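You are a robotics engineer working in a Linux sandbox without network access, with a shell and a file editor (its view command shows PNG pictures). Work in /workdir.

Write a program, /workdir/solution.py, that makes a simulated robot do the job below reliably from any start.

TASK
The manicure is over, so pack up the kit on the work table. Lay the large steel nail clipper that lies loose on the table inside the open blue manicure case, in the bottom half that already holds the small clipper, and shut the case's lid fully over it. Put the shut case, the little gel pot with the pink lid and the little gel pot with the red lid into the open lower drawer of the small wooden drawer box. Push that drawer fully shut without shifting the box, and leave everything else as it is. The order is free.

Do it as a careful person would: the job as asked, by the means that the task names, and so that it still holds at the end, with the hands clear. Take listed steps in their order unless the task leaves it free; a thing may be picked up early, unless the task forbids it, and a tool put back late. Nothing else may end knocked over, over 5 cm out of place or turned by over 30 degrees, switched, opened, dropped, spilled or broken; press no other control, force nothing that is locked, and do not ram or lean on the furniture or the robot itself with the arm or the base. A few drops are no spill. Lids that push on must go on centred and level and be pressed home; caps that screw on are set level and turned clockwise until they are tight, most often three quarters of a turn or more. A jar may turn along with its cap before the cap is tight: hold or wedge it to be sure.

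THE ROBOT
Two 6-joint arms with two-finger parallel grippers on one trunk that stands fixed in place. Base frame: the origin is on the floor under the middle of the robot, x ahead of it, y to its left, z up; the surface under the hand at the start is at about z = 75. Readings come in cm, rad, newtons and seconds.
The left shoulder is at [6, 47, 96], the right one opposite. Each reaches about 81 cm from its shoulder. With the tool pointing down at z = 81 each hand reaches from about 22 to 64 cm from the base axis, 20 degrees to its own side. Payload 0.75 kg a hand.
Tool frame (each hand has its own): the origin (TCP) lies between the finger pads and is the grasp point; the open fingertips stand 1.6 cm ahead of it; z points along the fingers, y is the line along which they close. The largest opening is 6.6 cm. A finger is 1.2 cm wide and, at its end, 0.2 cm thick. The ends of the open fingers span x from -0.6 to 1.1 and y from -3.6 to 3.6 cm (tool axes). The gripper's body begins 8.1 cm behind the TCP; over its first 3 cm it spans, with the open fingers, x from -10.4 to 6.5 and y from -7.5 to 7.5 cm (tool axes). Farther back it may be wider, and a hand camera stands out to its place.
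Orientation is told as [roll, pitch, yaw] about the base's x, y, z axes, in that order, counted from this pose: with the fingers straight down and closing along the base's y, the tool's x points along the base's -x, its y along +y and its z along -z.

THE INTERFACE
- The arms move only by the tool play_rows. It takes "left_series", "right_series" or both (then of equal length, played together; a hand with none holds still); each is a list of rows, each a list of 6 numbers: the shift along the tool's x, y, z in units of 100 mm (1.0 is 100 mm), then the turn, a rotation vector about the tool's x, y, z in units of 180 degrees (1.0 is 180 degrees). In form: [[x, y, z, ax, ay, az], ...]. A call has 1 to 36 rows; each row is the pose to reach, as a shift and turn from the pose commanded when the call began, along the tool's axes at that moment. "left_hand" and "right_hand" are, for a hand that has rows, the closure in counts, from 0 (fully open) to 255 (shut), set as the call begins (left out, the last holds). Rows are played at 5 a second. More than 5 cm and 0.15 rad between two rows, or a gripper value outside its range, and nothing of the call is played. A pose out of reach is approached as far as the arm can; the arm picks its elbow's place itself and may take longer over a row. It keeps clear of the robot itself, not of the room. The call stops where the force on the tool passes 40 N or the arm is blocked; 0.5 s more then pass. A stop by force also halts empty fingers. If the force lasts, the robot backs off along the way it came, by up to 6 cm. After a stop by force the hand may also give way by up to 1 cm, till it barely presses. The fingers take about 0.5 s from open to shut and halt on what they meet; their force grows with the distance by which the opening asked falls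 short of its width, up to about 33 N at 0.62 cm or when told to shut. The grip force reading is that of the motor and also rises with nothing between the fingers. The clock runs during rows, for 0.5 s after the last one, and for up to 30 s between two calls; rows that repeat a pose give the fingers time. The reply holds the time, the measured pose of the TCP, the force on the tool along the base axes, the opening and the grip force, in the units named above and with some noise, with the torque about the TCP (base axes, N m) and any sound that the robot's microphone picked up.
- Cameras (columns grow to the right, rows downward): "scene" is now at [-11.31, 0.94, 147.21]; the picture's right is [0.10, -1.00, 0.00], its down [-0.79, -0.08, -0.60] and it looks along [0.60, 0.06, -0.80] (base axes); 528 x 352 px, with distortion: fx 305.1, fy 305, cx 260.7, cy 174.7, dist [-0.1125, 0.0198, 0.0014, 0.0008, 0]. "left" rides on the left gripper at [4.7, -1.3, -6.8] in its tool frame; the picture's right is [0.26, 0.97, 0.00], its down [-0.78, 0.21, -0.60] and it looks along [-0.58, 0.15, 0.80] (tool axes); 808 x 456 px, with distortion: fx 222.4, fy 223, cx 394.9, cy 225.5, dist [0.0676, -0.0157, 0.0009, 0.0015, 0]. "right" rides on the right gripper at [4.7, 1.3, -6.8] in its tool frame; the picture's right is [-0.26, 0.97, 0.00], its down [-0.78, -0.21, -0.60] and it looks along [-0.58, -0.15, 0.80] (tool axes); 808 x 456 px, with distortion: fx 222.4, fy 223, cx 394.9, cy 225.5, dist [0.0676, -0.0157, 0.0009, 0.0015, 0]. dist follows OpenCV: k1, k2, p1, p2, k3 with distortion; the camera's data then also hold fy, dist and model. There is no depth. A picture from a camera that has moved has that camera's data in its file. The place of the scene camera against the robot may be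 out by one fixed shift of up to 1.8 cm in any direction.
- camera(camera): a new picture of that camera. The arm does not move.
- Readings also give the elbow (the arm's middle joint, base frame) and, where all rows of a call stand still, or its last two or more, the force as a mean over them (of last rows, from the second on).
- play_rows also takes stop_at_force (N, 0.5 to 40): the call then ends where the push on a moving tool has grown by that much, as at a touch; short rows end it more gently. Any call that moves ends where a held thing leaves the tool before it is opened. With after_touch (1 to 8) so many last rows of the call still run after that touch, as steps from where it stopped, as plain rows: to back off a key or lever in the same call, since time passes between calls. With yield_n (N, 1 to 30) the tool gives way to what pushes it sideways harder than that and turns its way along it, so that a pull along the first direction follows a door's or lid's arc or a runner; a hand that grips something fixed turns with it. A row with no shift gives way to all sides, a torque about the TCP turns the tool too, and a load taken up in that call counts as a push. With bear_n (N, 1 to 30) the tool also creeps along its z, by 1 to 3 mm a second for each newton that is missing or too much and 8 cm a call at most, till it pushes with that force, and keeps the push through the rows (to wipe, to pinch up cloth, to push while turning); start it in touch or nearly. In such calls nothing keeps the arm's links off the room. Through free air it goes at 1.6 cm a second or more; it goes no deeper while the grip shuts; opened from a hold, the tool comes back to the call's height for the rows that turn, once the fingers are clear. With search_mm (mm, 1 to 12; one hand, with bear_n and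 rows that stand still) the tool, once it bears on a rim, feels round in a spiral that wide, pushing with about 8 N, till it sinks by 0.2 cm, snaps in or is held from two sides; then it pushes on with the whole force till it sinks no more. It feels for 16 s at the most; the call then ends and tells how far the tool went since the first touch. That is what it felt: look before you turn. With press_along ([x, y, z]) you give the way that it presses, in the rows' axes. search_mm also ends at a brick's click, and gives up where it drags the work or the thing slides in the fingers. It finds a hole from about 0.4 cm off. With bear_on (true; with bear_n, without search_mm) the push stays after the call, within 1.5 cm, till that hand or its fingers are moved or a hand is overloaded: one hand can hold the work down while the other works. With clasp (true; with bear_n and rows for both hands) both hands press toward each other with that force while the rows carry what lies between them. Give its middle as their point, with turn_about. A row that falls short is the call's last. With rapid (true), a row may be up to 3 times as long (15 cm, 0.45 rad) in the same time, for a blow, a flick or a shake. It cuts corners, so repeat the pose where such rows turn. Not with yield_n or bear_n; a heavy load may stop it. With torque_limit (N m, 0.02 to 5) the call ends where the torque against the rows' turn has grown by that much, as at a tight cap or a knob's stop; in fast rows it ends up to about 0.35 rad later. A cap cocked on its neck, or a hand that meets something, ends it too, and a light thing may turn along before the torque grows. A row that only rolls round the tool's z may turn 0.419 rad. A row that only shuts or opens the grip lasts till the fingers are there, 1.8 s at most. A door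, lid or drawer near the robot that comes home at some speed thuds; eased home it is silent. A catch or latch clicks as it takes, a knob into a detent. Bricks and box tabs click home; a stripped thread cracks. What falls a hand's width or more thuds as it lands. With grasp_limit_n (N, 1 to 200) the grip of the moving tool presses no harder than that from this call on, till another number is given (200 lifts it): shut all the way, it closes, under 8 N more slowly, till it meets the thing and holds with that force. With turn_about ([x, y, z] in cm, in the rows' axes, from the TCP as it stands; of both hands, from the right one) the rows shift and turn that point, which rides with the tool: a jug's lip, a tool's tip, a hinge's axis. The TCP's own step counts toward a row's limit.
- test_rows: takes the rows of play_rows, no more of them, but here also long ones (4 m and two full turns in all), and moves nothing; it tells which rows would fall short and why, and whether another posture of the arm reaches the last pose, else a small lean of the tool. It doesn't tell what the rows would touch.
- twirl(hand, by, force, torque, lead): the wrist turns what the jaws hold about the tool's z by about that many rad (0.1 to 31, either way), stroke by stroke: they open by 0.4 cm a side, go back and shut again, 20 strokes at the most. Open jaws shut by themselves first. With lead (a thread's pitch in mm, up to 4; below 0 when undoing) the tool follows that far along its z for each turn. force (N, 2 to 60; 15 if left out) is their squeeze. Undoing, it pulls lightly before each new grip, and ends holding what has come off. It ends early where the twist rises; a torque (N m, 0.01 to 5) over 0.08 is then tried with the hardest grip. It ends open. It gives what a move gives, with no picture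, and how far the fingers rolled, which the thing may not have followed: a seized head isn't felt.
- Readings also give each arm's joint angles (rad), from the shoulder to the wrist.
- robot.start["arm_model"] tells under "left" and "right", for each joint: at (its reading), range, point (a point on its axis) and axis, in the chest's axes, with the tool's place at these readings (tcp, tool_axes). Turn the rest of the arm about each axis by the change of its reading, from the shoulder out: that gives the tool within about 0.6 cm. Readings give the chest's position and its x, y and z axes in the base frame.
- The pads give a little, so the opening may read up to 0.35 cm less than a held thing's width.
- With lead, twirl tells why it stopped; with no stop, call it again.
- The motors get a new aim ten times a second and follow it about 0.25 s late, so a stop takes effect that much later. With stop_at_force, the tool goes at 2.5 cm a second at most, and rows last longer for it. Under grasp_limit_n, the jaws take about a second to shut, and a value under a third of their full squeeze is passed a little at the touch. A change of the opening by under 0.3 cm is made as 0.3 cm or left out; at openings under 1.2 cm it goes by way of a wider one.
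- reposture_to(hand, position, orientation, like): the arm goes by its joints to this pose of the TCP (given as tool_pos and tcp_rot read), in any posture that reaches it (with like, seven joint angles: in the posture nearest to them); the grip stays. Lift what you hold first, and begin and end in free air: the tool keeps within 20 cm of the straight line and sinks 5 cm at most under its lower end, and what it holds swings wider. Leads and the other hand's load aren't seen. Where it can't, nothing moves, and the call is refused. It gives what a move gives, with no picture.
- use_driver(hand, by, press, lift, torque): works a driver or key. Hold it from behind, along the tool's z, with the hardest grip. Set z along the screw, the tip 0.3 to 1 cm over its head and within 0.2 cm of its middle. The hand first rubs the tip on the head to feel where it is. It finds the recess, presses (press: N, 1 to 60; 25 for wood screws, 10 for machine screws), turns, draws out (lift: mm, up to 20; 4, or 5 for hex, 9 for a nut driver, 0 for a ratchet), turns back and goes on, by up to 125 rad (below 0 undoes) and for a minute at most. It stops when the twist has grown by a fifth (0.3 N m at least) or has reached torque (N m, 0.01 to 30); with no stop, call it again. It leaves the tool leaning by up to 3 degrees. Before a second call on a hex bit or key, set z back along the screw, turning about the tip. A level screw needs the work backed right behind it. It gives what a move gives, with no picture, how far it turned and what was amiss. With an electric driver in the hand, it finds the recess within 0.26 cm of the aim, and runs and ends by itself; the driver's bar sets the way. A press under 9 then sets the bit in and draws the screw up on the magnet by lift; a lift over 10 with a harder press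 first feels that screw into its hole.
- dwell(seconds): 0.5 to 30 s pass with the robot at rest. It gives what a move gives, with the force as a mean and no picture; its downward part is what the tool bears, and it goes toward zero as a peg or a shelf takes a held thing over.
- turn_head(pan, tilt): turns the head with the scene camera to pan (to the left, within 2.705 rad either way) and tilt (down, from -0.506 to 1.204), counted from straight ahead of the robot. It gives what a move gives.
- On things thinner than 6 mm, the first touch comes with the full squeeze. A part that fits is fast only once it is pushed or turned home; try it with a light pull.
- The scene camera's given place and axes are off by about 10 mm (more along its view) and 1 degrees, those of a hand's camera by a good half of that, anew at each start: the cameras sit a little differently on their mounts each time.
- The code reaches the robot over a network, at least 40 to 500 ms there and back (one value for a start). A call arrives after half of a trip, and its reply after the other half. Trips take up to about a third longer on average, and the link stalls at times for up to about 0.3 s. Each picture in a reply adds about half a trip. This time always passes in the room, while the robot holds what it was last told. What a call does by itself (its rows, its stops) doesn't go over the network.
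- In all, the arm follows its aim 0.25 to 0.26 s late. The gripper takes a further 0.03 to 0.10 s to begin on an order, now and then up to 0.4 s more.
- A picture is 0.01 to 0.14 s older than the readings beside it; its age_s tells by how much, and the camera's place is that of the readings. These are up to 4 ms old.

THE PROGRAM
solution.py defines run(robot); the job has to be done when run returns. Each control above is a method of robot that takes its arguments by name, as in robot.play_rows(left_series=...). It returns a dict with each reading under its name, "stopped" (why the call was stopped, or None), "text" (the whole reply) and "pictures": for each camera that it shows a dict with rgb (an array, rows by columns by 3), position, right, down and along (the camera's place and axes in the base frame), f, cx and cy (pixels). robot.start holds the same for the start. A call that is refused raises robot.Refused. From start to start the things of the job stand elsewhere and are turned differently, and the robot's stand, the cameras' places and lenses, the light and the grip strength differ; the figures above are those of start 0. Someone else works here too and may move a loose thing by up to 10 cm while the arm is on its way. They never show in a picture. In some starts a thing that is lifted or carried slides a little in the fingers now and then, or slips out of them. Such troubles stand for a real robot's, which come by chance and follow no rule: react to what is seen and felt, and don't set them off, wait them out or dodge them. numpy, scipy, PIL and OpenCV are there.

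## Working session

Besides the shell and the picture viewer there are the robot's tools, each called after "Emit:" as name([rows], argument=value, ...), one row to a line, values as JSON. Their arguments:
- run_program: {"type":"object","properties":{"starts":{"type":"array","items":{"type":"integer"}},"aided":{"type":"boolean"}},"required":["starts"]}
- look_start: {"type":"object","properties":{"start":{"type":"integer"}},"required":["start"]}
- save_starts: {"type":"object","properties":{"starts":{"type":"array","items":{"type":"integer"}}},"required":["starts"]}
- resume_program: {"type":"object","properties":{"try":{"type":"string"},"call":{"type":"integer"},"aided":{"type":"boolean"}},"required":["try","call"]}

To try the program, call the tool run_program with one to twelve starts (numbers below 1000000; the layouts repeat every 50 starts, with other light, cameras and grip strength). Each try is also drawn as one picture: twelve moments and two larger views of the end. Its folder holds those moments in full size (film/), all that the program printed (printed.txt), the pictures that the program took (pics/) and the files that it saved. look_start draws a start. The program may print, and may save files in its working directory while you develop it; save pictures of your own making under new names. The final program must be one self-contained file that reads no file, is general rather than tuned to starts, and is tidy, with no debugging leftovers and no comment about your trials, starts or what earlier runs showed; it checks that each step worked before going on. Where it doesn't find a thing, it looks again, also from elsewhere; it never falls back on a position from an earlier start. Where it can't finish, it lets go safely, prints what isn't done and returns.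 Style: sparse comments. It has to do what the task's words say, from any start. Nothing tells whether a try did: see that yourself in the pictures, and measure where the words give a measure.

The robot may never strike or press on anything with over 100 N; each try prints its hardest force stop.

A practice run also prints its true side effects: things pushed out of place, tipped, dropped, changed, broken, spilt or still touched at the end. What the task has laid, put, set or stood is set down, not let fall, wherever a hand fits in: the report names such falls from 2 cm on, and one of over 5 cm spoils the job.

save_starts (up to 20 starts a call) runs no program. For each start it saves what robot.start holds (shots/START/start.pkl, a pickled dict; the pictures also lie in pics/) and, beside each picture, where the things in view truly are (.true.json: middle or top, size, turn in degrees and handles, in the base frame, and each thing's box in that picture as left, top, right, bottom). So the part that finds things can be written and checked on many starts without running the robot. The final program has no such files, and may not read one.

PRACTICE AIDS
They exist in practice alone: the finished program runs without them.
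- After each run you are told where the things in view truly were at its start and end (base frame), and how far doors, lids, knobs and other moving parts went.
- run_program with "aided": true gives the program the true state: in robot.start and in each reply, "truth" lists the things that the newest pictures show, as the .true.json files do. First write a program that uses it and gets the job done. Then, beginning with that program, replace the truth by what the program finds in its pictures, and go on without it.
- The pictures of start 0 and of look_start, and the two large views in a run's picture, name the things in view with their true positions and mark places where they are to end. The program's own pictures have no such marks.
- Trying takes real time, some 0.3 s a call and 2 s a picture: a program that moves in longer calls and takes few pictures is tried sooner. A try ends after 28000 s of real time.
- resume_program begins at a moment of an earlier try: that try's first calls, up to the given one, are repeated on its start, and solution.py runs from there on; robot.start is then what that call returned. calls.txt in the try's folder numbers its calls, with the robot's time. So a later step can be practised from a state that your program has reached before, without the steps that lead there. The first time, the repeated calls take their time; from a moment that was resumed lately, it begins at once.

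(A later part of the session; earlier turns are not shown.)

Emit:
run_program(starts=[9,13,15,20,24,31], aided=true)

```text
start 9: the program ran to its end; ended at 283 s after 175 calls; force stops 0; side effects: none; picture: runs/015_start9/film.png
truly, at the start (base frame, cm): large nail clipper middle [28.6, -27.9, 75.1], turned -142.0 degrees; manicure case middle [40.8, -23.7, 75.7], turned -2.0 degrees; blue manicure case lid middle [40.9, -19.6, 79.1], turned to 92.3 degrees (shut 0.0, open 180.0); inside of the drawer box lower drawer top [39.8, 15.0, 76.6], turned -90.0 degrees; pink gel pot middle [32.0, 37.0, 76.0], turned -90.0 degrees; red gel pot middle [22.0, 35.0, 76.0], turned -90.0 degrees; drawer box lower drawer middle [39.5, 15.0, 77.8], slid to 14.0 (shut 0.0, open 14.5); blue set small nail clipper lever middle [39.8, -22.4, 75.8], turned to -0.0 degrees (shut 0.0, open 174.0); blue set small clipper elastic middle [39.4, -22.4, 75.7], slid to 0.24 (shut 0.0, open 0.6); blue set small nail clipper jaw middle [39.7, -22.4, 75.7], turned to -0.0 degrees (shut 0.0, open 2.0); small nail clipper middle [39.2, -22.4, 75.5], turned -2.0 degrees; blue set spare elastic middle [39.3, -23.7, 75.5], slid to -0.0 (shut 0.0, open 0.6); blue set large clipper elastic middle [39.3, -25.1, 75.6], slid to -0.0 (shut 0.0, open 0.6); blue case clasp button middle [40.7, -26.9, 76.2], slid to -0.0 (shut 0.0, open 0.2); blue set large nail clipper lever middle [28.1, -28.3, 75.4], turned to -0.0 degrees (shut 0.0, open 174.0); blue set large nail clipper jaw middle [28.2, -28.2, 75.3], turned to -0.0 degrees (shut 0.0, open 2.0)
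truly, at the end (base frame, cm): drawer box lower drawer middle [53.5, 15.0, 77.8], slid to 0.0 (shut 0.0, open 14.5); gold ring middle [41.0, 40.7, 75.2], turned -90.0 degrees; gel brush middle [42.3, -45.1, 75.4], turned -86.0 degrees; silver ring middle [42.1, 38.1, 75.2], turned -90.0 degrees; lid middle [49.5, 37.5, 79.8], turned -70.0 degrees; dial middle [51.0, -45.0, 79.8], turned to 0.0 degrees (shut 0.0, open 355.0); body butter jar middle [49.5, 37.5, 77.5], turned -70.0 degrees; kitchen timer middle [51.0, -45.0, 76.7], turned -90.0 degrees; soak bowl middle [47.5, 51.5, 78.4], turned -90.0 degrees; blue gel pot lid middle [51.5, -34.9, 76.9], turned -76.0 degrees; practice nail on a white stand middle [35.0, -63.0, 76.6], turned -90.0 degrees; blue gel pot middle [51.5, -34.9, 76.0], turned -76.0 degrees; night light switch middle [28.6, -70.0, 81.4], turned to -10.0 degrees (shut -10.0, open 10.0); brush pot middle [54.5, -53.5, 79.9], turned -90.0 degrees; trinket dish middle [46.0, -61.5, 76.2], turned -90.0 degrees; kettle switch middle [58.8, -41.8, 78.8], turned to 0.0 degrees (shut 0.0, open 14.0)
truly, parts that move: blue manicure case lid turns from 0 (shut) to 180 (open) degrees: 92.3 at the start, -0 to 92.3 on the way, 1 at the end; drawer box lower drawer slides from 0 (shut) to 145 (open) mm: 140 at the start, -0 to 140 on the way, 0 at the end; blue set small nail clipper lever turns from 0 (shut) to 174 (open) degrees: -0 at the start, -0 to -0 on the way, -0 at the end; blue set small clipper elastic slides from 0 (shut) to 6 (open) mm: 2.4 at the start, 2.4 to 2.4 on the way, 2.4 at the end; blue set small nail clipper jaw turns from 0 (shut) to 2 (open) degrees: -0 at the start, -0 to -0 on the way, -0 at the end; blue set spare elastic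 slides from 0 (shut) to 6 (open) mm: -0 at the start, -0 to -0 on the way, -0 at the end; blue set large clipper elastic slides from 0 (shut) to 6 (open) mm: -0 at the start, -0 to 2.1 on the way, 2 at the end; blue case clasp button slides from 0 (shut) to 2 (open) mm: -0 at the start, -0 to -0 on the way, -0 at the end

start 13: the program ran to its end; ended at 344 s after 165 calls; force stops 0; side effects: none; picture: runs/015_start13/film.png
truly, at the start (base frame, cm): large nail clipper middle [44.1, -25.9, 75.1], turned -23.0 degrees; manicure case middle [35.4, -26.0, 75.7], turned -101.0 degrees; blue manicure case lid middle [39.5, -26.8, 79.1], turned to 92.3 degrees (shut 0.0, open 180.0); inside of the drawer box lower drawer top [39.8, 10.0, 76.6], turned -90.0 degrees; pink gel pot middle [32.0, 32.0, 76.0], turned -90.0 degrees; red gel pot middle [22.0, 30.0, 76.0], turned -90.0 degrees; drawer box lower drawer middle [39.5, 10.0, 77.8], slid to 14.0 (shut 0.0, open 14.5); blue set ear pick elastic middle [39.4, -26.6, 79.9], slid to -0.0 (shut 0.0, open 0.6); blue set tweezers elastic middle [39.3, -26.6, 78.8], slid to -0.0 (shut 0.0, open 0.6); blue set file elastic middle [39.2, -26.5, 77.5], slid to -0.0 (shut 0.0, open 0.6); blue set small clipper elastic middle [37.0, -24.8, 75.7], slid to 0.24 (shut 0.0, open 0.6); blue set small nail clipper lever middle [36.9, -25.3, 75.8], turned to -0.0 degrees (shut 0.0, open 174.0); blue set small nail clipper jaw middle [36.9, -25.2, 75.7], turned to -0.0 degrees (shut 0.0, open 2.0); blue set large clipper elastic middle [34.3, -24.3, 75.6], slid to -0.0 (shut 0.0, open 0.6); small nail clipper middle [37.0, -24.7, 75.5], turned -101.0 degrees; blue set spare elastic middle [35.7,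 -24.6, 75.5], slid to -0.0 (shut 0.0, open 0.6)
truly, at the end (base frame, cm): drawer box lower drawer middle [53.5, 10.0, 77.8], slid to 0.0 (shut 0.0, open 14.5); gold ring middle [41.0, 35.7, 75.2], turned -90.0 degrees; gel brush middle [42.3, -50.1, 75.4], turned -86.0 degrees; silver ring middle [42.1, 33.1, 75.2], turned -90.0 degrees; lid middle [49.5, 32.5, 79.8], turned -70.0 degrees; dial middle [51.0, -50.0, 79.8], turned to 0.0 degrees (shut 0.0, open 355.0); soak bowl middle [47.5, 46.5, 78.4], turned -90.0 degrees; body butter jar middle [49.5, 32.5, 77.5], turned -70.0 degrees; blue gel pot lid middle [51.5, -39.9, 76.9], turned -76.0 degrees; kitchen timer middle [51.0, -50.0, 76.7], turned -90.0 degrees; blue gel pot middle [51.5, -39.9, 76.0], turned -76.0 degrees; practice nail on a white stand middle [35.0, -68.0, 76.6], turned -90.0 degrees; kettle switch middle [58.8, -46.8, 78.8], turned to 0.0 degrees (shut 0.0, open 14.0); brush pot middle [54.5, -58.5, 79.9], turned -90.0 degrees; bath thermometer middle [56.5, 39.5, 75.6], turned -90.0 degrees; trinket dish middle [46.0, -66.5, 76.2], turned -90.0 degrees
truly, parts that move: blue manicure case lid turns from 0 (shut) to 180 (open) degrees: 92.3 at the start, -0 to 97.1 on the way, 1 at the end; drawer box lower drawer slides from 0 (shut) to 145 (open) mm: 140 at the start, -0 to 140 on the way, 0 at the end; blue set ear pick elastic slides from 0 (shut) to 6 (open) mm: -0 at the start, -0 to -0 on the way, -0 at the end; blue set tweezers elastic slides from 0 (shut) to 6 (open) mm: -0 at the start, -0 to -0 on the way, -0 at the end; blue set file elastic slides from 0 (shut) to 6 (open) mm: -0 at the start, -0 to -0 on the way, -0 at the end; blue set small clipper elastic slides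 from 0 (shut) to 6 (open) mm: 2.4 at the start, 2.4 to 2.4 on the way, 2.4 at the end; blue set small nail clipper lever turns from 0 (shut) to 174 (open) degrees: -0 at the start, -0 to -0 on the way, -0 at the end; blue set small nail clipper jaw turns from 0 (shut) to 2 (open) degrees: -0 at the start, -0 to -0 on the way, -0 at the end

start 15: the program ran to its end; ended at 470 s after 199 calls; force stops 0; side effects: none; picture: runs/015_start15/film.png
truly, at the start (base frame, cm): manicure case middle [44.4, 0.7, 75.6], turned 174.0 degrees; blue manicure case lid middle [44.0, -3.4, 79.1], turned to 93.1 degrees (shut 0.0, open 180.0); inside of the drawer box lower drawer top [44.8, 15.0, 76.6], turned -90.0 degrees; pink gel pot middle [37.0, 37.0, 76.0], turned -90.0 degrees; red gel pot middle [27.0, 35.0, 76.0], turned -90.0 degrees; drawer box lower drawer middle [44.5, 15.0, 77.8], slid to 14.0 (shut 0.0, open 14.5); pink gel pot lid middle [37.0, 37.0, 76.9], turned -90.0 degrees; lid middle [54.5, 37.5, 79.8], turned -70.0 degrees; blue set pusher elastic middle [44.2, -3.3, 81.0], slid to -0.0 (shut 0.0, open 0.6); blue set ear pick elastic middle [44.2, -3.2, 80.0], slid to -0.0 (shut 0.0, open 0.6); silver ring middle [47.1, 38.1, 75.2], turned -90.0 degrees; gold ring middle [46.0, 40.7, 75.2], turned -90.0 degrees; blue set tweezers elastic middle [44.2, -3.2, 78.8], slid to -0.0 (shut 0.0, open 0.6); body butter jar middle [54.5, 37.5, 77.5], turned -70.0 degrees; red gel pot lid middle [27.0, 35.0, 76.9], turned -90.0 degrees; blue set file elastic middle [44.2, -3.0, 77.5], slid to -0.0 (shut 0.0, open 0.6)
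truly, at the end (base frame, cm): manicure case middle [44.9, -14.5, 75.5], turned 173.0 degrees; blue manicure case lid middle [44.1, -20.7, 75.4], turned to 180.0 degrees (shut 0.0, open 180.0); inside of the drawer box lower drawer top [44.8, 15.0, 76.6], turned -90.0 degrees; pink gel pot middle [37.0, 37.0, 76.0], turned -90.0 degrees; red gel pot middle [27.0, 35.0, 76.0], turned -90.0 degrees; drawer box lower drawer middle [44.5, 15.0, 77.8], slid to 14.0 (shut 0.0, open 14.5); red gel pot lid middle [27.0, 35.0, 76.9], turned -90.0 degrees; pink gel pot lid middle [37.0, 37.0, 76.9], turned -90.0 degrees; gel brush middle [47.3, -45.1, 75.4], turned -86.0 degrees; gold ring middle [46.0, 40.7, 75.2], turned -90.0 degrees; silver ring middle [47.1, 38.1, 75.2], turned -90.0 degrees; dial middle [56.0, -45.0, 79.8], turned to 0.0 degrees (shut 0.0, open 355.0); lid middle [54.5, 37.5, 79.8], turned -70.0 degrees; practice nail on a white stand middle [40.0, -63.0, 76.6], turned -90.0 degrees; blue set pusher elastic middle [44.0, -22.6, 75.6], slid to -0.0 (shut 0.0, open 0.6); blue set ear pick elastic middle [44.2, -21.6, 75.6], slid to -0.0 (shut 0.0, open 0.6)
truly, parts that move: blue manicure case lid turns from 0 (shut) to 180 (open) degrees: 93.1 at the start, 60.2 to 181 on the way, 180 at the end; drawer box lower drawer slides from 0 (shut) to 145 (open) mm: 140 at the start, 140 to 140 on the way, 140 at the end; blue set pusher elastic slides from 0 (shut) to 6 (open) mm: -0 at the start, -0 to -0 on the way, -0 at the end; blue set ear pick elastic slides from 0 (shut) to 6 (open) mm: -0 at the start, -0 to -0 on the way, -0 at the end; blue set tweezers elastic slides from 0 (shut) to 6 (open) mm: -0 at the start, -0 to -0 on the way, -0 at the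 end; blue set file elastic slides from 0 (shut) to 6 (open) mm: -0 at the start, -0 to -0 on the way, -0 at the end; blue set small nail clipper lever turns from 0 (shut) to 174 (open) degrees: -0 at the start, -0 to -0 on the way, -0 at the end; blue set small clipper elastic slides from 0 (shut) to 6 (open) mm: 2.4 at the start, 2.4 to 2.4 on the way, 2.4 at the end
Trying again: the case is not where it was.
Not done: putting the case into the drawer, putting the pots into the drawer, shutting the drawer (the case has sprung open).

start 20: the program ran to its end; ended at 242 s after 130 calls; force stops 1, the hardest at 40 N; side effects: none; picture: runs/015_start20/film.png
truly, at the start (base frame, cm): large nail clipper middle [36.4, -37.9, 75.1], turned -177.0 degrees; manicure case middle [43.7, -2.9, 75.7], turned 151.0 degrees; blue manicure case lid middle [41.7, -6.5, 79.1], turned to 92.3 degrees (shut 0.0, open 180.0); inside of the drawer box lower drawer top [44.8, 15.0, 76.6], turned -90.0 degrees; pink gel pot middle [37.0, 37.0, 76.0], turned -90.0 degrees; red gel pot middle [27.0, 35.0, 76.0], turned -90.0 degrees; drawer box lower drawer middle [44.5, 15.0, 77.8], slid to 14.0 (shut 0.0, open 14.5); drawer box upper drawer middle [58.5, 15.0, 84.4], slid to 0.0 (shut 0.0, open 14.5); lid middle [54.5, 37.5, 79.8], turned -70.0 degrees; small drawer box middle [61.0, 15.0, 82.1], turned -90.0 degrees; body butter jar middle [54.5, 37.5, 77.5], turned -70.0 degrees; pink gel pot lid middle [37.0, 37.0, 76.9], turned -90.0 degrees; silver ring middle [47.1, 38.1, 75.2], turned -90.0 degrees; gold ring middle [46.0, 40.7, 75.2], turned -90.0 degrees; blue set small nail clipper lever middle [44.0, -4.5, 75.8], turned to -0.0 degrees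 (shut 0.0, open 174.0); blue set small nail clipper jaw middle [44.0, -4.6, 75.7], turned to -0.0 degrees (shut 0.0, open 2.0)
truly, at the end (base frame, cm): large nail clipper middle [43.1, -9.6, 75.7], turned -31.0 degrees; manicure case middle [43.2, -11.1, 75.5], turned 150.0 degrees; blue manicure case lid middle [40.0, -16.6, 75.4], turned to 179.9 degrees (shut 0.0, open 180.0); inside of the drawer box lower drawer top [44.8, 15.0, 76.6], turned -90.0 degrees; pink gel pot middle [37.0, 37.0, 76.0], turned -90.0 degrees; red gel pot middle [27.0, 35.0, 76.0], turned -90.0 degrees; drawer box lower drawer middle [44.5, 15.0, 77.8], slid to 14.0 (shut 0.0, open 14.5); red gel pot lid middle [27.0, 35.0, 76.9], turned -90.0 degrees; pink gel pot lid middle [37.0, 37.0, 76.9], turned -90.0 degrees; gel brush middle [47.3, -45.0, 75.4], turned -86.0 degrees; gold ring middle [46.0, 40.7, 75.2], turned -90.0 degrees; silver ring middle [47.1, 38.1, 75.2], turned -90.0 degrees; dial middle [56.0, -45.0, 79.8], turned to 0.0 degrees (shut 0.0, open 355.0); lid middle [54.5, 37.5, 79.8], turned -70.0 degrees; practice nail on a white stand middle [40.0, -63.0, 76.6], turned -90.0 degrees; night light switch middle [33.6, -70.0, 81.4], turned to -10.0 degrees (shut -10.0, open 10.0)
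truly, parts that move: blue manicure case lid turns from 0 (shut) to 180 (open) degrees: 92.3 at the start, 36.8 to 180 on the way, 179.9 at the end; drawer box lower drawer slides from 0 (shut) to 145 (open) mm: 140 at the start, 140 to 140 on the way, 140 at the end; drawer box upper drawer slides from 0 (shut) to 145 (open) mm: 0 at the start, 0 to 0 on the way, 0 at the end; blue set small nail clipper lever turns from 0 (shut) to 174 (open) degrees: -0 at the start, -0 to -0 on the way, -0 at the end; blue set small nail clipper jaw turns from 0 (shut) to 2 (open) degrees: -0 at the start, -0 to -0 on the way, -0 at the end; blue set small clipper elastic slides from 0 (shut) to 6 (open) mm: 2.4 at the start, 2.4 to 2.4 on the way, 2.4 at the end; blue set spare elastic slides from 0 (shut) to 6 (open) mm: -0 at the start, -0 to -0 on the way, -0 at the end; blue set large clipper elastic slides from 0 (shut) to 6 (open) mm: -0 at the start, -0 to 2 on the way, 2 at the end
Trying again: the case is not where it was.
Trying again: the right arm was stopped: stopped in row 23 (right hand): the force on the tool passed its limit at 40 N (the readings are from after the stop); the commanded pose is now the measured one.
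Not done: packing and shutting the case, putting the case into the drawer, putting the pots into the drawer, shutting the drawer (the large clipper is not to be found within the right hand's reach).

start 24: the program ran to its end; ended at 170 s after 97 calls; force stops 0; side effects: none; picture: runs/015_start24/film.png
truly, at the start (base frame, cm): manicure case middle [48.4, -5.8, 75.7], turned -49.0 degrees; blue manicure case lid middle [51.5, -3.0, 79.1], turned to 92.3 degrees (shut 0.0, open 180.0); inside of the drawer box lower drawer top [49.8, 15.0, 76.6], turned -90.0 degrees; pink gel pot middle [42.0, 37.0, 76.0], turned -90.0 degrees; red gel pot middle [32.0, 35.0, 76.0], turned -90.0 degrees; drawer box lower drawer middle [49.5, 15.0, 77.8], slid to 14.0 (shut 0.0, open 14.5); pink gel pot lid middle [42.0, 37.0, 76.9], turned -90.0 degrees; red gel pot lid middle [32.0, 35.0, 76.9], turned -90.0 degrees; silver ring middle [52.1, 38.1, 75.2], turned -90.0 degrees; drawer box upper drawer middle [63.5, 15.0, 84.4], slid to 0.0 (shut 0.0, open 14.5); lid middle [59.5, 37.5, 79.8], turned -70.0 degrees; gold ring middle [51.0, 40.7, 75.2], turned -90.0 degrees; blue set pusher elastic middle [51.3, -2.9, 81.0], slid to -0.0 (shut 0.0, open 0.6); blue case clasp button middle [46.0, -7.9, 76.2], slid to -0.0 (shut 0.0, open 0.2); blue set ear pick elastic middle [51.2, -3.0, 79.9], slid to -0.0 (shut 0.0, open 0.6); body butter jar middle [59.5, 37.5, 77.5], turned -70.0 degrees
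truly, at the end (base frame, cm): large nail clipper middle [44.0, -15.2, 75.7], turned -49.0 degrees; manicure case middle [44.5, -14.1, 75.5], turned -49.0 degrees; blue manicure case lid middle [49.2, -10.0, 75.4], turned to 179.9 degrees (shut 0.0, open 180.0); inside of the drawer box lower drawer top [49.8, 15.0, 76.6], turned -90.0 degrees; pink gel pot middle [42.0, 37.0, 76.0], turned -90.0 degrees; red gel pot middle [32.0, 35.0, 76.0], turned -90.0 degrees; drawer box lower drawer middle [49.5, 15.0, 77.8], slid to 14.0 (shut 0.0, open 14.5); red gel pot lid middle [32.0, 35.0, 76.9], turned -90.0 degrees; pink gel pot lid middle [42.0, 37.0, 76.9], turned -90.0 degrees; gel brush middle [52.3, -45.1, 75.4], turned -86.0 degrees; gold ring middle [51.0, 40.7, 75.2], turned -90.0 degrees; silver ring middle [52.1, 38.1, 75.2], turned -90.0 degrees; night light switch middle [38.6, -70.0, 81.4], turned to -10.0 degrees (shut -10.0, open 10.0); practice nail on a white stand middle [45.0, -63.0, 76.6], turned -90.0 degrees; night light middle [38.2, -70.0, 77.3], turned -90.0 degrees; dial middle [61.0, -45.0, 79.8], turned to 0.0 degrees (shut 0.0, open 355.0)
truly, parts that move: blue manicure case lid turns from 0 (shut) to 180 (open) degrees: 92.3 at the start, 55.7 to 180.2 on the way, 179.9 at the end; drawer box lower drawer slides from 0 (shut) to 145 (open) mm: 140 at the start, 140 to 140 on the way, 140 at the end; drawer box upper drawer slides from 0 (shut) to 145 (open) mm: 0 at the start, 0 to 0 on the way, 0 at the end; blue set pusher elastic slides from 0 (shut) to 6 (open) mm: -0 at the start, -0 to -0 on the way, -0 at the end; blue case clasp button slides from 0 (shut) to 2 (open) mm: -0 at the start, -0 to -0 on the way, -0 at the end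; blue set ear pick elastic slides from 0 (shut) to 6 (open) mm: -0 at the start, -0 to -0 on the way, -0 at the end; blue set large clipper elastic slides from 0 (shut) to 6 (open) mm: -0 at the start, -0 to 2.2 on the way, 2 at the end; blue set tweezers elastic slides from 0 (shut) to 6 (open) mm: -0 at the start, -0 to -0 on the way, -0 at the end
Not done: packing and shutting the case, putting the case into the drawer, putting the pots into the drawer, shutting the drawer (the large clipper is not to be found within the right hand's reach).

start 31: the program ran to its end; ended at 540 s after 346 calls; force stops 0; side effects: none; picture: runs/015_start31/film.png
truly, at the start (base frame, cm): large nail clipper middle [42.6, -35.4, 75.1], turned 92.0 degrees; manicure case middle [53.2, -6.0, 75.7], turned 124.0 degrees; blue manicure case lid middle [49.7, -8.3, 79.1], turned to 92.3 degrees (shut 0.0, open 180.0); inside of the drawer box lower drawer top [49.8, 20.0, 76.6], turned -90.0 degrees; pink gel pot middle [42.0, 42.0, 76.0], turned -90.0 degrees; red gel pot middle [32.0, 40.0, 76.0], turned -90.0 degrees; drawer box lower drawer middle [49.5, 20.0, 77.8], slid to 14.0 (shut 0.0, open 14.5); drawer box upper drawer middle [63.5, 20.0, 84.4], slid to 0.0 (shut 0.0, open 14.5); red gel pot lid middle [32.0, 40.0, 76.9], turned -90.0 degrees; pink gel pot lid middle [42.0, 42.0, 76.9], turned -90.0 degrees; small drawer box middle [66.0, 20.0, 82.1], turned -90.0 degrees; blue set small nail clipper lever middle [52.7, -7.5, 75.8], turned to -0.0 degrees (shut 0.0, open 174.0); blue set small nail clipper jaw middle [52.7, -7.6, 75.7], turned to -0.0 degrees (shut 0.0, open 2.0); blue set small clipper elastic middle [52.9, -7.9, 75.7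], slid to 0.24 (shut 0.0, open 0.6); small nail clipper middle [53.0, -8.0, 75.5], turned 124.0 degrees; blue set spare elastic middle [54.0, -7.2, 75.5], slid to -0.0 (shut 0.0, open 0.6)
truly, at the end (base frame, cm): blue manicure case lid middle [63.3, 15.2, 78.4], turned to 1.0 degrees (shut 0.0, open 180.0); drawer box lower drawer middle [62.7, 20.0, 77.8], slid to 0.75 (shut 0.0, open 14.5); night light switch middle [38.6, -65.0, 81.4], turned to -10.0 degrees (shut -10.0, open 10.0); practice nail on a white stand middle [45.0, -58.0, 76.6], turned -90.0 degrees; night light middle [38.2, -65.0, 77.3], turned -90.0 degrees; gel brush middle [52.3, -40.1, 75.4], turned -86.0 degrees; gold ring middle [51.0, 45.7, 75.2], turned -90.0 degrees; silver ring middle [52.1, 43.1, 75.2], turned -90.0 degrees; practice nail on a black stand middle [45.0, -63.0, 76.6], turned -90.0 degrees; lid middle [59.5, 42.5, 79.8], turned -70.0 degrees; dial middle [61.0, -40.0, 79.8], turned to 0.0 degrees (shut 0.0, open 355.0); trinket dish middle [56.0, -56.5, 76.2], turned -90.0 degrees; practice nail on a green stand middle [45.0, -68.0, 76.6], turned -90.0 degrees; body butter jar middle [59.5, 42.5, 77.5], turned -70.0 degrees; kitchen timer middle [61.0, -40.0, 76.7], turned -90.0 degrees; soak bowl middle [57.5, 56.5, 78.4], turned -90.0 degrees
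truly, parts that move: blue manicure case lid turns from 0 (shut) to 180 (open) degrees: 92.3 at the start, -0 to 92.3 on the way, 1 at the end; drawer box lower drawer slides from 0 (shut) to 145 (open) mm: 140 at the start, 7.5 to 140.2 on the way, 7.5 at the end; drawer box upper drawer slides from 0 (shut) to 145 (open) mm: 0 at the start, 0 to 0 on the way, 0 at the end; blue set small nail clipper lever turns from 0 (shut) to 174 (open) degrees: -0 at the start, -0 to -0 on the way, -0 at the end; blue set small nail clipper jaw turns from 0 (shut) to 2 (open) degrees: -0 at the start, -0 to -0 on the way, -0 at the end; blue set small clipper elastic slides from 0 (shut) to 6 (open) mm: 2.4 at the start, 2.4 to 2.4 on the way, 2.4 at the end; blue set spare elastic slides from 0 (shut) to 6 (open) mm: -0 at the start, -0 to -0 on the way, -0 at the end; blue set tweezers elastic slides from 0 (shut) to 6 (open) mm: -0 at the start, -0 to -0 on the way, -0 at the end
Trying again: the left arm was stopped: stopped in row 7 (left hand): the held thing left the tool; the commanded pose is now the measured one.
Trying again: the drawer's front cannot be made out.
Trying again: the drawer's front cannot be made out.
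Trying again: the drawer's front cannot be made out.
Trying again: the drawer's front cannot be made out.
Trying again: the drawer's front cannot be made out.
Trying again: the drawer's front cannot be made out.
Trying again: the drawer's front cannot be made out.
Trying again: the drawer's front cannot be made out.
Trying again: the drawer's front cannot be made out.
Trying again: the drawer's front cannot be made out.
Trying again: the drawer's front cannot be made out.
Trying again: the drawer's front cannot be made out.
Trying again: the drawer's front cannot be made out.
Trying again: the drawer's front cannot be made out.
Not done: shutting the drawer (too many attempts have failed).
```

```bash
cd /workdir/dev; python3 rep.py 015; grep -n -A45 '>> drag' ../runs/015_start24/out.txt | cut -c1-170 | head -90
```

```text
015_start13 clip@20 lid@44 press@47 hand@55 take@55 set@61 take@79 set@85 pot@99 pot@120 pot@141 front 2.44/0.77 front 0.02/0.75 letgo@164
    low: clipper@18:None
    end: out -0.0 box shift 0.0 0.0 manicure [-6.8 -4.5] z77.1 t0 pink [-10.1   3.6] z77.6 t0 red [-5.5  4.8] z77.6 t0 lid 1.0 clip-case [ 75.7 -93.    7. ]
015_start15 drag@16 clip@29 lid@55 press@58 lid@69 press@72 lid@83 press@87 lid@98 press@101 lid@112 press@116 lid@127 press@131 lid@142 press@146 lid@159 press@162 lid@173 press@176 hand@189 take@189 !!the case is not where it was !!the case is not where it was letgo@191 letgo@198
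    low: case@42:0.51 case@69:0.52 case@83:0.52 case@98:0.50 case@112:0.49 case@127:0.51 case@142:0.47 case@157:None case@159:0.48 case@173:0.47 case@196:None case@198:0.52
    printed: Trying again: the case is not where it was. | Not done: putting the case into the drawer, putting the pots into the drawer, shutting the drawer (the case has sprung open).
    end: out 14.0 box shift 0.0 0.0 manicure [ -7.1 -29.5] z75.5 t0 pink [-15.  22.] z76.0 t0 red [-25.  20.] z76.0 t0 lid 180.0 clip-case [ 75.8 170.    8. ]
015_start20 drag@16 clip@29 !!the case is not where it was letgo@41 clip@56 lid@82 [83:stopped in row 23 (right hand): the force on the tool passed its limit] !!the right arm was stopped: stopped in row 23 (right hand): the force on the tool passed its limit at 40 N (the readings are from after the stop); the commanded pose is now the measured one letgo@83 lid@85 press@88 letgo@129
    low: case@27:0.58 case@41:0.57 clipper@103:None clipper@105:None clipper@107:None clipper@117:None clipper@119:None clipper@127:None clipper@129:None
    printed: Trying again: the case is not where it was. | Trying again: the right arm was stopped: stopped in row 23 (right hand): the force on the tool passed its limit at 40 N (the readings are from after the stop); the commanded pose is now the measured one. | Not done: packing and shutting the case, putting the case into the drawer, putting the pots into the drawer, shutting the drawer (the large clipper is not to be found within the right hand's reach).
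    end: out 14.0 box shift 0.0 0.0 manicure [ -8.8 -26.1] z75.5 t0 pink [-15.  22.] z76.0 t0 red [-25.  20.] z76.0 t0 lid 179.9 clip-case [ 75.7 -31.    7. ]
015_start24 drag@16 clip@29 lid@55 press@58 letgo@97
    low: clipper@75:None clipper@81:None clipper@85:None clipper@87:None clipper@89:None clipper@91:None
    printed: Not done: packing and shutting the case, putting the case into the drawer, putting the pots into the drawer, shutting the drawer (the large clipper is not to be found within the right hand's reach).
    end: out 14.0 box shift 0.0 0.0 manicure [-12.5 -29.1] z75.5 t0 pink [-15.  22.] z76.0 t0 red [-25.  20.] z76.0 t0 lid 179.9 clip-case [ 75.7 -49.    7. ]
015_start31 drag@12 clip@26 lid@53 press@56 take@69 set@75 [76:stopped in row 7 (left hand): the held thing left the tool; the comman] !!the left arm was stopped: stopped in row 7 (left hand): the held thing left the tool; the commanded pose is now the measured one letgo@76 take@83 set@90 pot@105 pot@127 pot@148 front 3.51/0.55 front 0.87/0.30 front 0.90/0.30 front 0.88/0.32 letgo@174 front 0.87/0.34 front 0.91/0.30 front 0.87/0.32 letgo@185 front 0.88/0.30 front 0.91/0.27 front 0.88/0.32 letgo@197 front 0.86/0.33 front 0.89/0.32 front 0.89/0.33 letgo@210 front 0.88/0.28 front 0.91/0.29 front 0.87/0.31 letgo@223 front 0.46/0.36 front 0.90/0.29 front 0.87/0.31 letgo@237 front 0.86/0.35 front 0.90/0.29 front 0.87/0.32 letgo@251 front 0.85/0.33 front 0.90/0.28 front 0.88/0.34 letgo@264 front 0.86/0.33 front 0.90/0.29 front 0.88/0.31 letgo@278 front 0.86/0.29 front 0.91/0.30 front 0.87/0.33 letgo@292 front 0.87/0.31 front 0.90/0.28 front 0.86/0.34 letgo@305 front 0.73/0.48 front 0.90/0.30 front 0.87/0.32 letgo@320 front 0.87/0.31 front 0.90/0.31 front 0.87/0.33 letgo@332 front 0.86/0.35 front 0.90/0.30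 front 0.88/0.34 letgo@345 letgo@345
    low: drawer@7:0.54 drawer@67:0.40 drawer@139:0.42
    printed:  be made out. | Trying again: the drawer's front cannot be made out. | Trying again: the drawer's front cannot be made out. | Trying again: the drawer's front cannot be made out. | Trying again: the drawer's front cannot be made out. | Trying again: the drawer's front cannot be made out. | Trying again: the drawer's front cannot be made out. | Trying again: the drawer's front cannot be made out. | Trying again: the drawer's front cannot be made out. | Not done: shutting the drawer (too many attempts have failed).
    end: out 0.75 box shift -0.0 0.0 manicure [-6.9 -4.8] z77.1 t0 pink [-9.9  3.9] z77.6 t0 red [-5.   4.7] z77.6 t0 lid 1.0 clip-case [ 75.7 124.    7. ]
015_start9 drag@16 clip@28 lid@55 press@58 hand@66 take@66 set@72 take@90 set@96 pot@108 pot@129 pot@150 front 2.41/0.76 front 0.03/0.72 letgo@174
    end: out -0.0 box shift 0.0 0.0 manicure [-7.  -4.2] z77.1 t0 pink [-10.4   3.8] z77.6 t0 red [-5.2  4.8] z77.6 t0 lid 1.0 clip-case [ 75.7 178.    6. ]
31:>> drag . Case([48.19 -5.58] yaw -48.9 lid 92 fl 75.0 s 0.82) Case([ 42.19 -15.97] yaw -48.9 lid 92 fl 75.0 s 0.82)
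32-17 play r 26 30.5 [49.99, -4.7, 87.61] [ 20   1 -49] F [-17 -18   0] op 6.59
33-18 camera right
34-  = sight_case R[ 0.09  1.32 -0.44] Case([48.13 -5.25] yaw -49.1 lid 94 fl 75.0 s 0.78)
35-19 play r 4 32.4 [49.99, -4.33, 85.07] [ 21   0 -49] F [1 1 6] op 6.59
36-20 play r 4 33.8 [49.82, -4.24, 81.42] [ 21   0 -49] F [4 2 5] op 6.59
37-21 play r 4 35.8 [49.78, -4.27, 81.2] [ 21   0 -49] F [0 0 6] op 0.72
38-      T manicure case [48.2, -5.9, 75.7] -49.0 4
39-      T icure case lid [50.3, -4.1, 79.2] 67.3
40-22 play r 15 39.5 [45.24, -13.41, 80.71] [  1   0 -49] F [9 9 3] op 0.72
41-      T manicure case [42.5, -15.9, 77.0] -48.0 35
42-      T icure case lid [45.2, -13.6, 78.8] 55.7
43-23 play r 4 41.6 [45.24, -13.41, 80.72] [  1   0 -49] F [-6 -5 -1] op 4.5
44-      T manicure case [42.0, -16.3, 76.3] -48.0 16
45-      T icure case lid [44.3, -14.3, 79.1] 59.3
46-24 play r 5 43.2 [45.2, -13.51, 85.2] [  0   0 -49] F [ -1   0 -10] op 4.5
47-      T manicure case [42.2, -16.1, 76.8] -49.0 30
48-      T icure case lid [44.2, -14.4, 82.1] 111.1
49-25 play r 3 44.7 [45.19, -13.55, 86.36] [  0   0 -49] F [ 0 -1 -9] op 4.5
50-      T manicure case [42.6, -15.8, 77.4] -49.0 45
51-      T icure case lid [44.1, -14.5, 83.2] 126.0
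52-26 play r 4 46.2 [42.61, -16.21, 88.27] [  2   0 -49] F [16 14 -1] op 6.59
53-      T manicure case [44.0, -14.5, 75.7] -48.0 3
54-      T icure case lid [48.7, -10.2, 75.4] 177.3
55-27 camera right
56-  = sight_case R[-0.44  1.64 -0.34] Case([ 43.91 -14.19] yaw -48.2 lid 92 fl 75.0 s 0.62)
57-  = clipper_in_case None
58-28 play r 18 51.0 [46.71, -38.88, 88.2] [ 1 -2 11] F [ 6  2 -7] op 6.59
59-29 camera right
60-  = sight_clipper R[-0.44  1.64 -0.34] Clipper([ 46.05 -39.13] yaw -113 s 0.88)
61->> lay_clipper . Case([ 43.91 -14.19] yaw -48.2 lid 92 fl 75.0 s 0.62) Clipper([ 46.05 -39.13] yaw -113 s 0.88)
62-30 play r 25 57.0 [45.94, -39.95, 81.66] [   1    1 -113] F [3 1 7] op 4.0
63-31 camera right
64-  = sight_clipper R[-0.44  1.64 -0.34] Clipper([ 46.47 -38.8 ] yaw -113 s 0.96)
65-32 play r 3 58.5 [46.31, -39.37, 79.07] [   1    1 -113] F [-12  -4   4] op 2.99
66-33 play r 2 59.6 [46.05, -39.41, 77.95] [   1    1 -113] F [3 2 6] op 2.99
67-34 play r 1 60.4 [45.93, -39.47, 77.41] [   1    1 -113] F [-8 -1  5] op 2.99
68-35 play r 1 61.3 [45.99, -39.46, 77.21] [   1    1 -113] F [-9 -1  6] op 2.99
69-36 play r 1 62.1 [46.09, -39.51, 76.83] [   1    1 -113] F [-7  0  6] op 2.99
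70-37 play r 1 63.0 [46.18, -39.52, 76.62] [   1    1 -113] F [5 1 9] op 2.99
71-38 play r 2 64.0 [46.22, -39.53, 76.59] [   1    1 -113] F [ 4  0 17] op 2.92
72-  = touch_down R[-0.44  1.64 -0.34] -0.40
73-39 play r 4 65.7 [46.26, -39.51, 76.6] [   1    1 -113] F [ 1  0 16] op 1.12
74-      T e nail clipper [46.5, -38.9, 75.1] -112.0 0
75-40 play r 9 68.2 [46.29, -39.48, 86.5] [   1    1 -113] F [ -1   0 -10] op 1.12
76-      T e nail clipper [46.5, -38.9, 85.0] -112.0 0
```

```bash
cd /workdir/dev; for s in 15 20 31 9; do echo == $s; grep -A26 '>> drag' ../runs/015_start$s/out.txt | cut -c1-150 | head -27; done
```

```text
== 15
>> drag . Case([44.22  1.79] yaw 178.5 lid 93 fl 75.0 s 0.66) Case([ 44.22 -14.21] yaw 178.5 lid 93 fl 75.0 s 0.66)
17 play r 26 36.9 [43.56, -2.84, 87.41] [ -5   1 179] F [-17 -20  -2] op 6.59
18 camera right
  = sight_case R[ 3.95 -2.17 -0.29] Case([44.26  1.28] yaw -180.9 lid 95 fl 75.0 s 0.76)
19 play r 4 39.4 [43.69, -3.85, 84.41] [ -5   1 179] F [ 9 12  2] op 6.59
20 play r 1 40.5 [43.77, -3.44, 84.54] [ -6   1 179] F [-2 -4 -4] op 6.59
21 play r 4 42.3 [43.64, -3.36, 80.84] [ -6   1 179] F [3 2 5] op 6.59
22 play r 4 44.6 [43.46, -3.41, 80.44] [ -6   1 179] F [4 3 5] op 0.7
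      T manicure case [44.5, 0.8, 75.6] 173.0 2
      T icure case lid [44.0, -3.4, 79.1] 95.7
23 play r 22 49.9 [43.42, -18.91, 80.38] [  5   0 179] F [8 8 0] op 0.7
      T manicure case [44.2, -15.7, 76.7] 173.0 27
      T icure case lid [43.7, -19.2, 78.9] 60.2
24 play r 4 51.8 [43.42, -18.96, 80.34] [  5   0 179] F [ 4  4 -1] op 4.51
      T manicure case [44.2, -15.2, 75.8] 173.0 6
      T icure case lid [43.9, -18.0, 79.2] 65.6
25 play r 5 53.9 [43.48, -18.58, 85.71] [  5   0 179] F [  0   1 -10] op 4.51
      T manicure case [44.2, -15.1, 77.0] 174.0 35
      T icure case lid [44.0, -17.5, 82.4] 115.2
26 play r 32 61.3 [44.82, -14.16, 88.25] [-4 -1 -1] F [-14 -12  -1] op 6.59
      T manicure case [44.1, -15.5, 75.7] 173.0 3
      T icure case lid [43.4, -21.8, 75.4] 177.0
27 camera right
  = sight_case R[ 2.5  -3.16 -0.27] Case([ 44.39 -15.13] yaw -181.1 lid 108 fl 75.0 s 0.64)
  = clipper_in_case None
28 play r 10 65.2 [40.29, -37.02, 87.76] [-2  3 16] F [14  6 -3] op 6.59
29 camera right
== 20
>> drag . Case([43.97 -2.94] yaw 152.3 lid 91 fl 75.0 s 0.73) Case([ 43.97 -10.94] yaw 152.3 lid 91 fl 75.0 s 0.73)
17 play r 26 29.6 [41.79, -6.16, 87.42] [  1   1 152] F [-14 -17  -1] op 6.6
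18 camera right
  = sight_case R[ 2.41 -0.42  0.34] Case([44.07 -2.83] yaw 151.7 lid 94 fl 75.0 s 0.66)
19 play r 2 31.1 [41.88, -6.0, 84.39] [  1   2 152] F [5 5 4] op 6.6
20 play r 4 32.5 [41.64, -6.05, 80.46] [  1   2 152] F [0 0 4] op 6.6
21 play r 4 34.4 [41.66, -6.07, 80.33] [  1   2 151] F [6 6 5] op 0.7
      T manicure case [43.7, -2.9, 75.8] 151.0 6
      T icure case lid [41.8, -6.3, 79.1] 85.3
22 play r 12 37.4 [41.74, -14.1, 79.77] [  2   2 152] F [ 7  8 -1] op 0.7
      T manicure case [43.4, -11.8, 77.6] 150.0 54
      T icure case lid [41.9, -14.4, 78.5] 36.8
23 play r 4 39.1 [41.73, -14.2, 79.73] [  2   2 152] F [10 10 -1] op 4.51
      T manicure case [43.7, -11.2, 77.0] 150.0 35
      T icure case lid [42.4, -13.5, 78.8] 38.6
24 play r 5 40.7 [41.66, -13.9, 84.67] [  2   2 152] F [-2 -3 -9] op 4.51
      T manicure case [43.6, -10.6, 76.7] 151.0 24
      T icure case lid [42.3, -13.1, 81.7] 104.8
25 play r 1 41.6 [41.59, -13.96, 85.65] [  2   2 152] F [-2 -3 -9] op 4.51
      T manicure case [43.3, -11.0, 77.1] 152.0 36
      T icure case lid [42.3, -13.2, 82.6] 117.2
26 play r 29 48.0 [44.36, -11.08, 87.51] [ -1  -2 -28] F [-7 -7  2] op 6.6
      T manicure case [42.9, -11.5, 75.7] 149.0 3
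      T icure case lid [39.6, -16.9, 75.4] 176.9
27 camera right
  = sight_case R[ 1.15 -0.93  0.14] Case([ 43.44 -11.77] yaw 149.6 lid 95 fl 75.0 s 0.58)
  = clipper_in_case None
== 31
>> drag . Case([52.88 -6.27] yaw 120.0 lid 93 fl 75.0 s 0.73) Case([40.88 -6.27] yaw 120.0 lid 93 fl 75.0 s 0.73)
13 play r 17 22.7 [48.31, -8.43, 86.17] [ -8  -1 120] F [18 17 -2] op 6.61
14 camera right
  = sight_case R[-1.4   0.05 -0.31] Case([53.21 -6.54] yaw 120.7 lid 92 fl 75.0 s 0.77)
15 play r 3 24.7 [49.07, -8.66, 84.82] [-10  -1 121] F [3 3 6] op 6.61
16 play r 4 26.2 [49.12, -8.56, 81.17] [-10  -1 121] F [2 1 6] op 6.61
17 play r 4 28.1 [48.99, -8.61, 80.94] [-10  -1 121] F [2 1 5] op 0.7
      T manicure case [53.1, -6.0, 76.0] 124.0 10
      T icure case lid [49.4, -8.5, 78.9] 91.6
18 play r 17 32.3 [37.81, -8.31, 81.12] [  0  -1 120] F [4 3 8] op 0.7
      T manicure case [41.3, -6.2, 76.0] 124.0 11
      T icure case lid [38.0, -8.4, 79.1] 80.7
19 play r 4 34.0 [37.59, -8.2, 81.03] [  0  -1 121] F [-3 -4  4] op 4.51
      T manicure case [41.4, -6.1, 75.7] 124.0 4
      T icure case lid [38.6, -8.0, 79.2] 76.8
20 play r 5 35.8 [37.67, -8.06, 86.13] [  0  -1 121] F [  0   1 -10] op 4.51
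21 play r 6 37.8 [42.34, -8.7, 88.34] [  0 -16 120] F [-16 -12  -1] op 6.61
22 camera right
  = sight_case R[-1.65  0.16 -0.42] Case([41.56 -6.43] yaw 120.4 lid 70 fl 75.0 s 0.71)
  = clipper_in_case None
23 play r 27 45.9 [30.26, -42.05, 99.32] [2 0 0] F [13  4  1] op 6.61
24 camera scene
25 play r 8 48.7 [41.79, -35.46, 88.21] [ 2 -1 18] F [-12  -4   1] op 6.61
26 camera right
  = sight_clipper R[-1.65  0.16 -0.42] Clipper([ 42.16 -35.38] yaw 89 s 0.90)
>> lay_clipper . Case([41.56 -6.43] yaw 120.4 lid 70 fl 75.0 s 0.71) Clipper([ 42.16 -35.38] yaw 89 s 0.90)
27 play r 16 53.2 [42.17, -34.59, 81.56] [ 0 -2 89] F [2 0 6] op 4.0
== 9
>> drag . Case([ 41.02 -24.32] yaw -3.6 lid 95 fl 75.0 s 0.75) Case([ 39.02 -20.86] yaw -3.6 lid 95 fl 75.0 s 0.75)
17 play r 12 32.3 [41.7, -20.62, 87.51] [-1  1 -4] F [-15  -9   0] op 6.6
18 camera right
  = sight_case R[-0.18 -1.15 -0.27] Case([ 40.65 -24.34] yaw -3.9 lid 95 fl 75.0 s 0.73)
19 play r 4 34.1 [41.25, -20.52, 85.0] [-1  1 -4] F [3 2 6] op 6.6
20 play r 4 35.6 [41.47, -20.57, 81.24] [-1  1 -4] F [3 3 6] op 6.6
21 play r 4 37.4 [41.42, -20.61, 81.04] [ 0  1 -4] F [-1  1  4] op 0.7
      T manicure case [40.7, -24.0, 75.7] -2.0 3
      T icure case lid [40.9, -20.2, 79.2] 86.2
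22 play r 8 39.7 [39.34, -17.06, 81.12] [-1  1 -4] F [2 2 5] op 0.7
      T manicure case [38.6, -20.4, 75.6] -2.0 0
      T icure case lid [38.7, -16.6, 79.3] 89.3
23 play r 4 41.3 [39.12, -17.07, 80.96] [-1  1 -4] F [-1  0  5] op 4.5
      T manicure case [38.6, -20.4, 75.7] -2.0 4
      T icure case lid [38.7, -16.4, 79.1] 89.3
24 play r 5 43.0 [39.4, -17.13, 85.67] [-1  1 -4] F [-2 -1 -9] op 4.5
25 play r 4 44.4 [39.43, -20.82, 87.7] [-1  1 -4] F [14 11 -1] op 6.6
26 camera right
  = sight_case R[-0.09 -1.09 -0.14] Case([ 38.59 -21.  ] yaw -3.6 lid 92 fl 75.0 s 0.75)
  = clipper_in_case None
27 play r 12 48.0 [28.76, -28.41, 88.03] [ 0  0 39] F [11  7 -2] op 6.6
28 camera right
  = sight_clipper R[-0.09 -1.09 -0.14] Clipper([ 28.54 -28.79] yaw -143 s 0.91)
>> lay_clipper . Case([ 38.59 -21.  ] yaw -3.6 lid 92 fl 75.0 s 0.75) Clipper([ 28.54 -28.79] yaw -143 s 0.91)
29 play r 6 50.2 [29.02, -28.47, 81.33] [ 0 11 37] F [2 2 6] op 4.0
30 camera right
  = sight_clipper R[-0.09 -1.09 -0.14] Clipper([ 28.65 -28.63] yaw -143 s 0.94)
```

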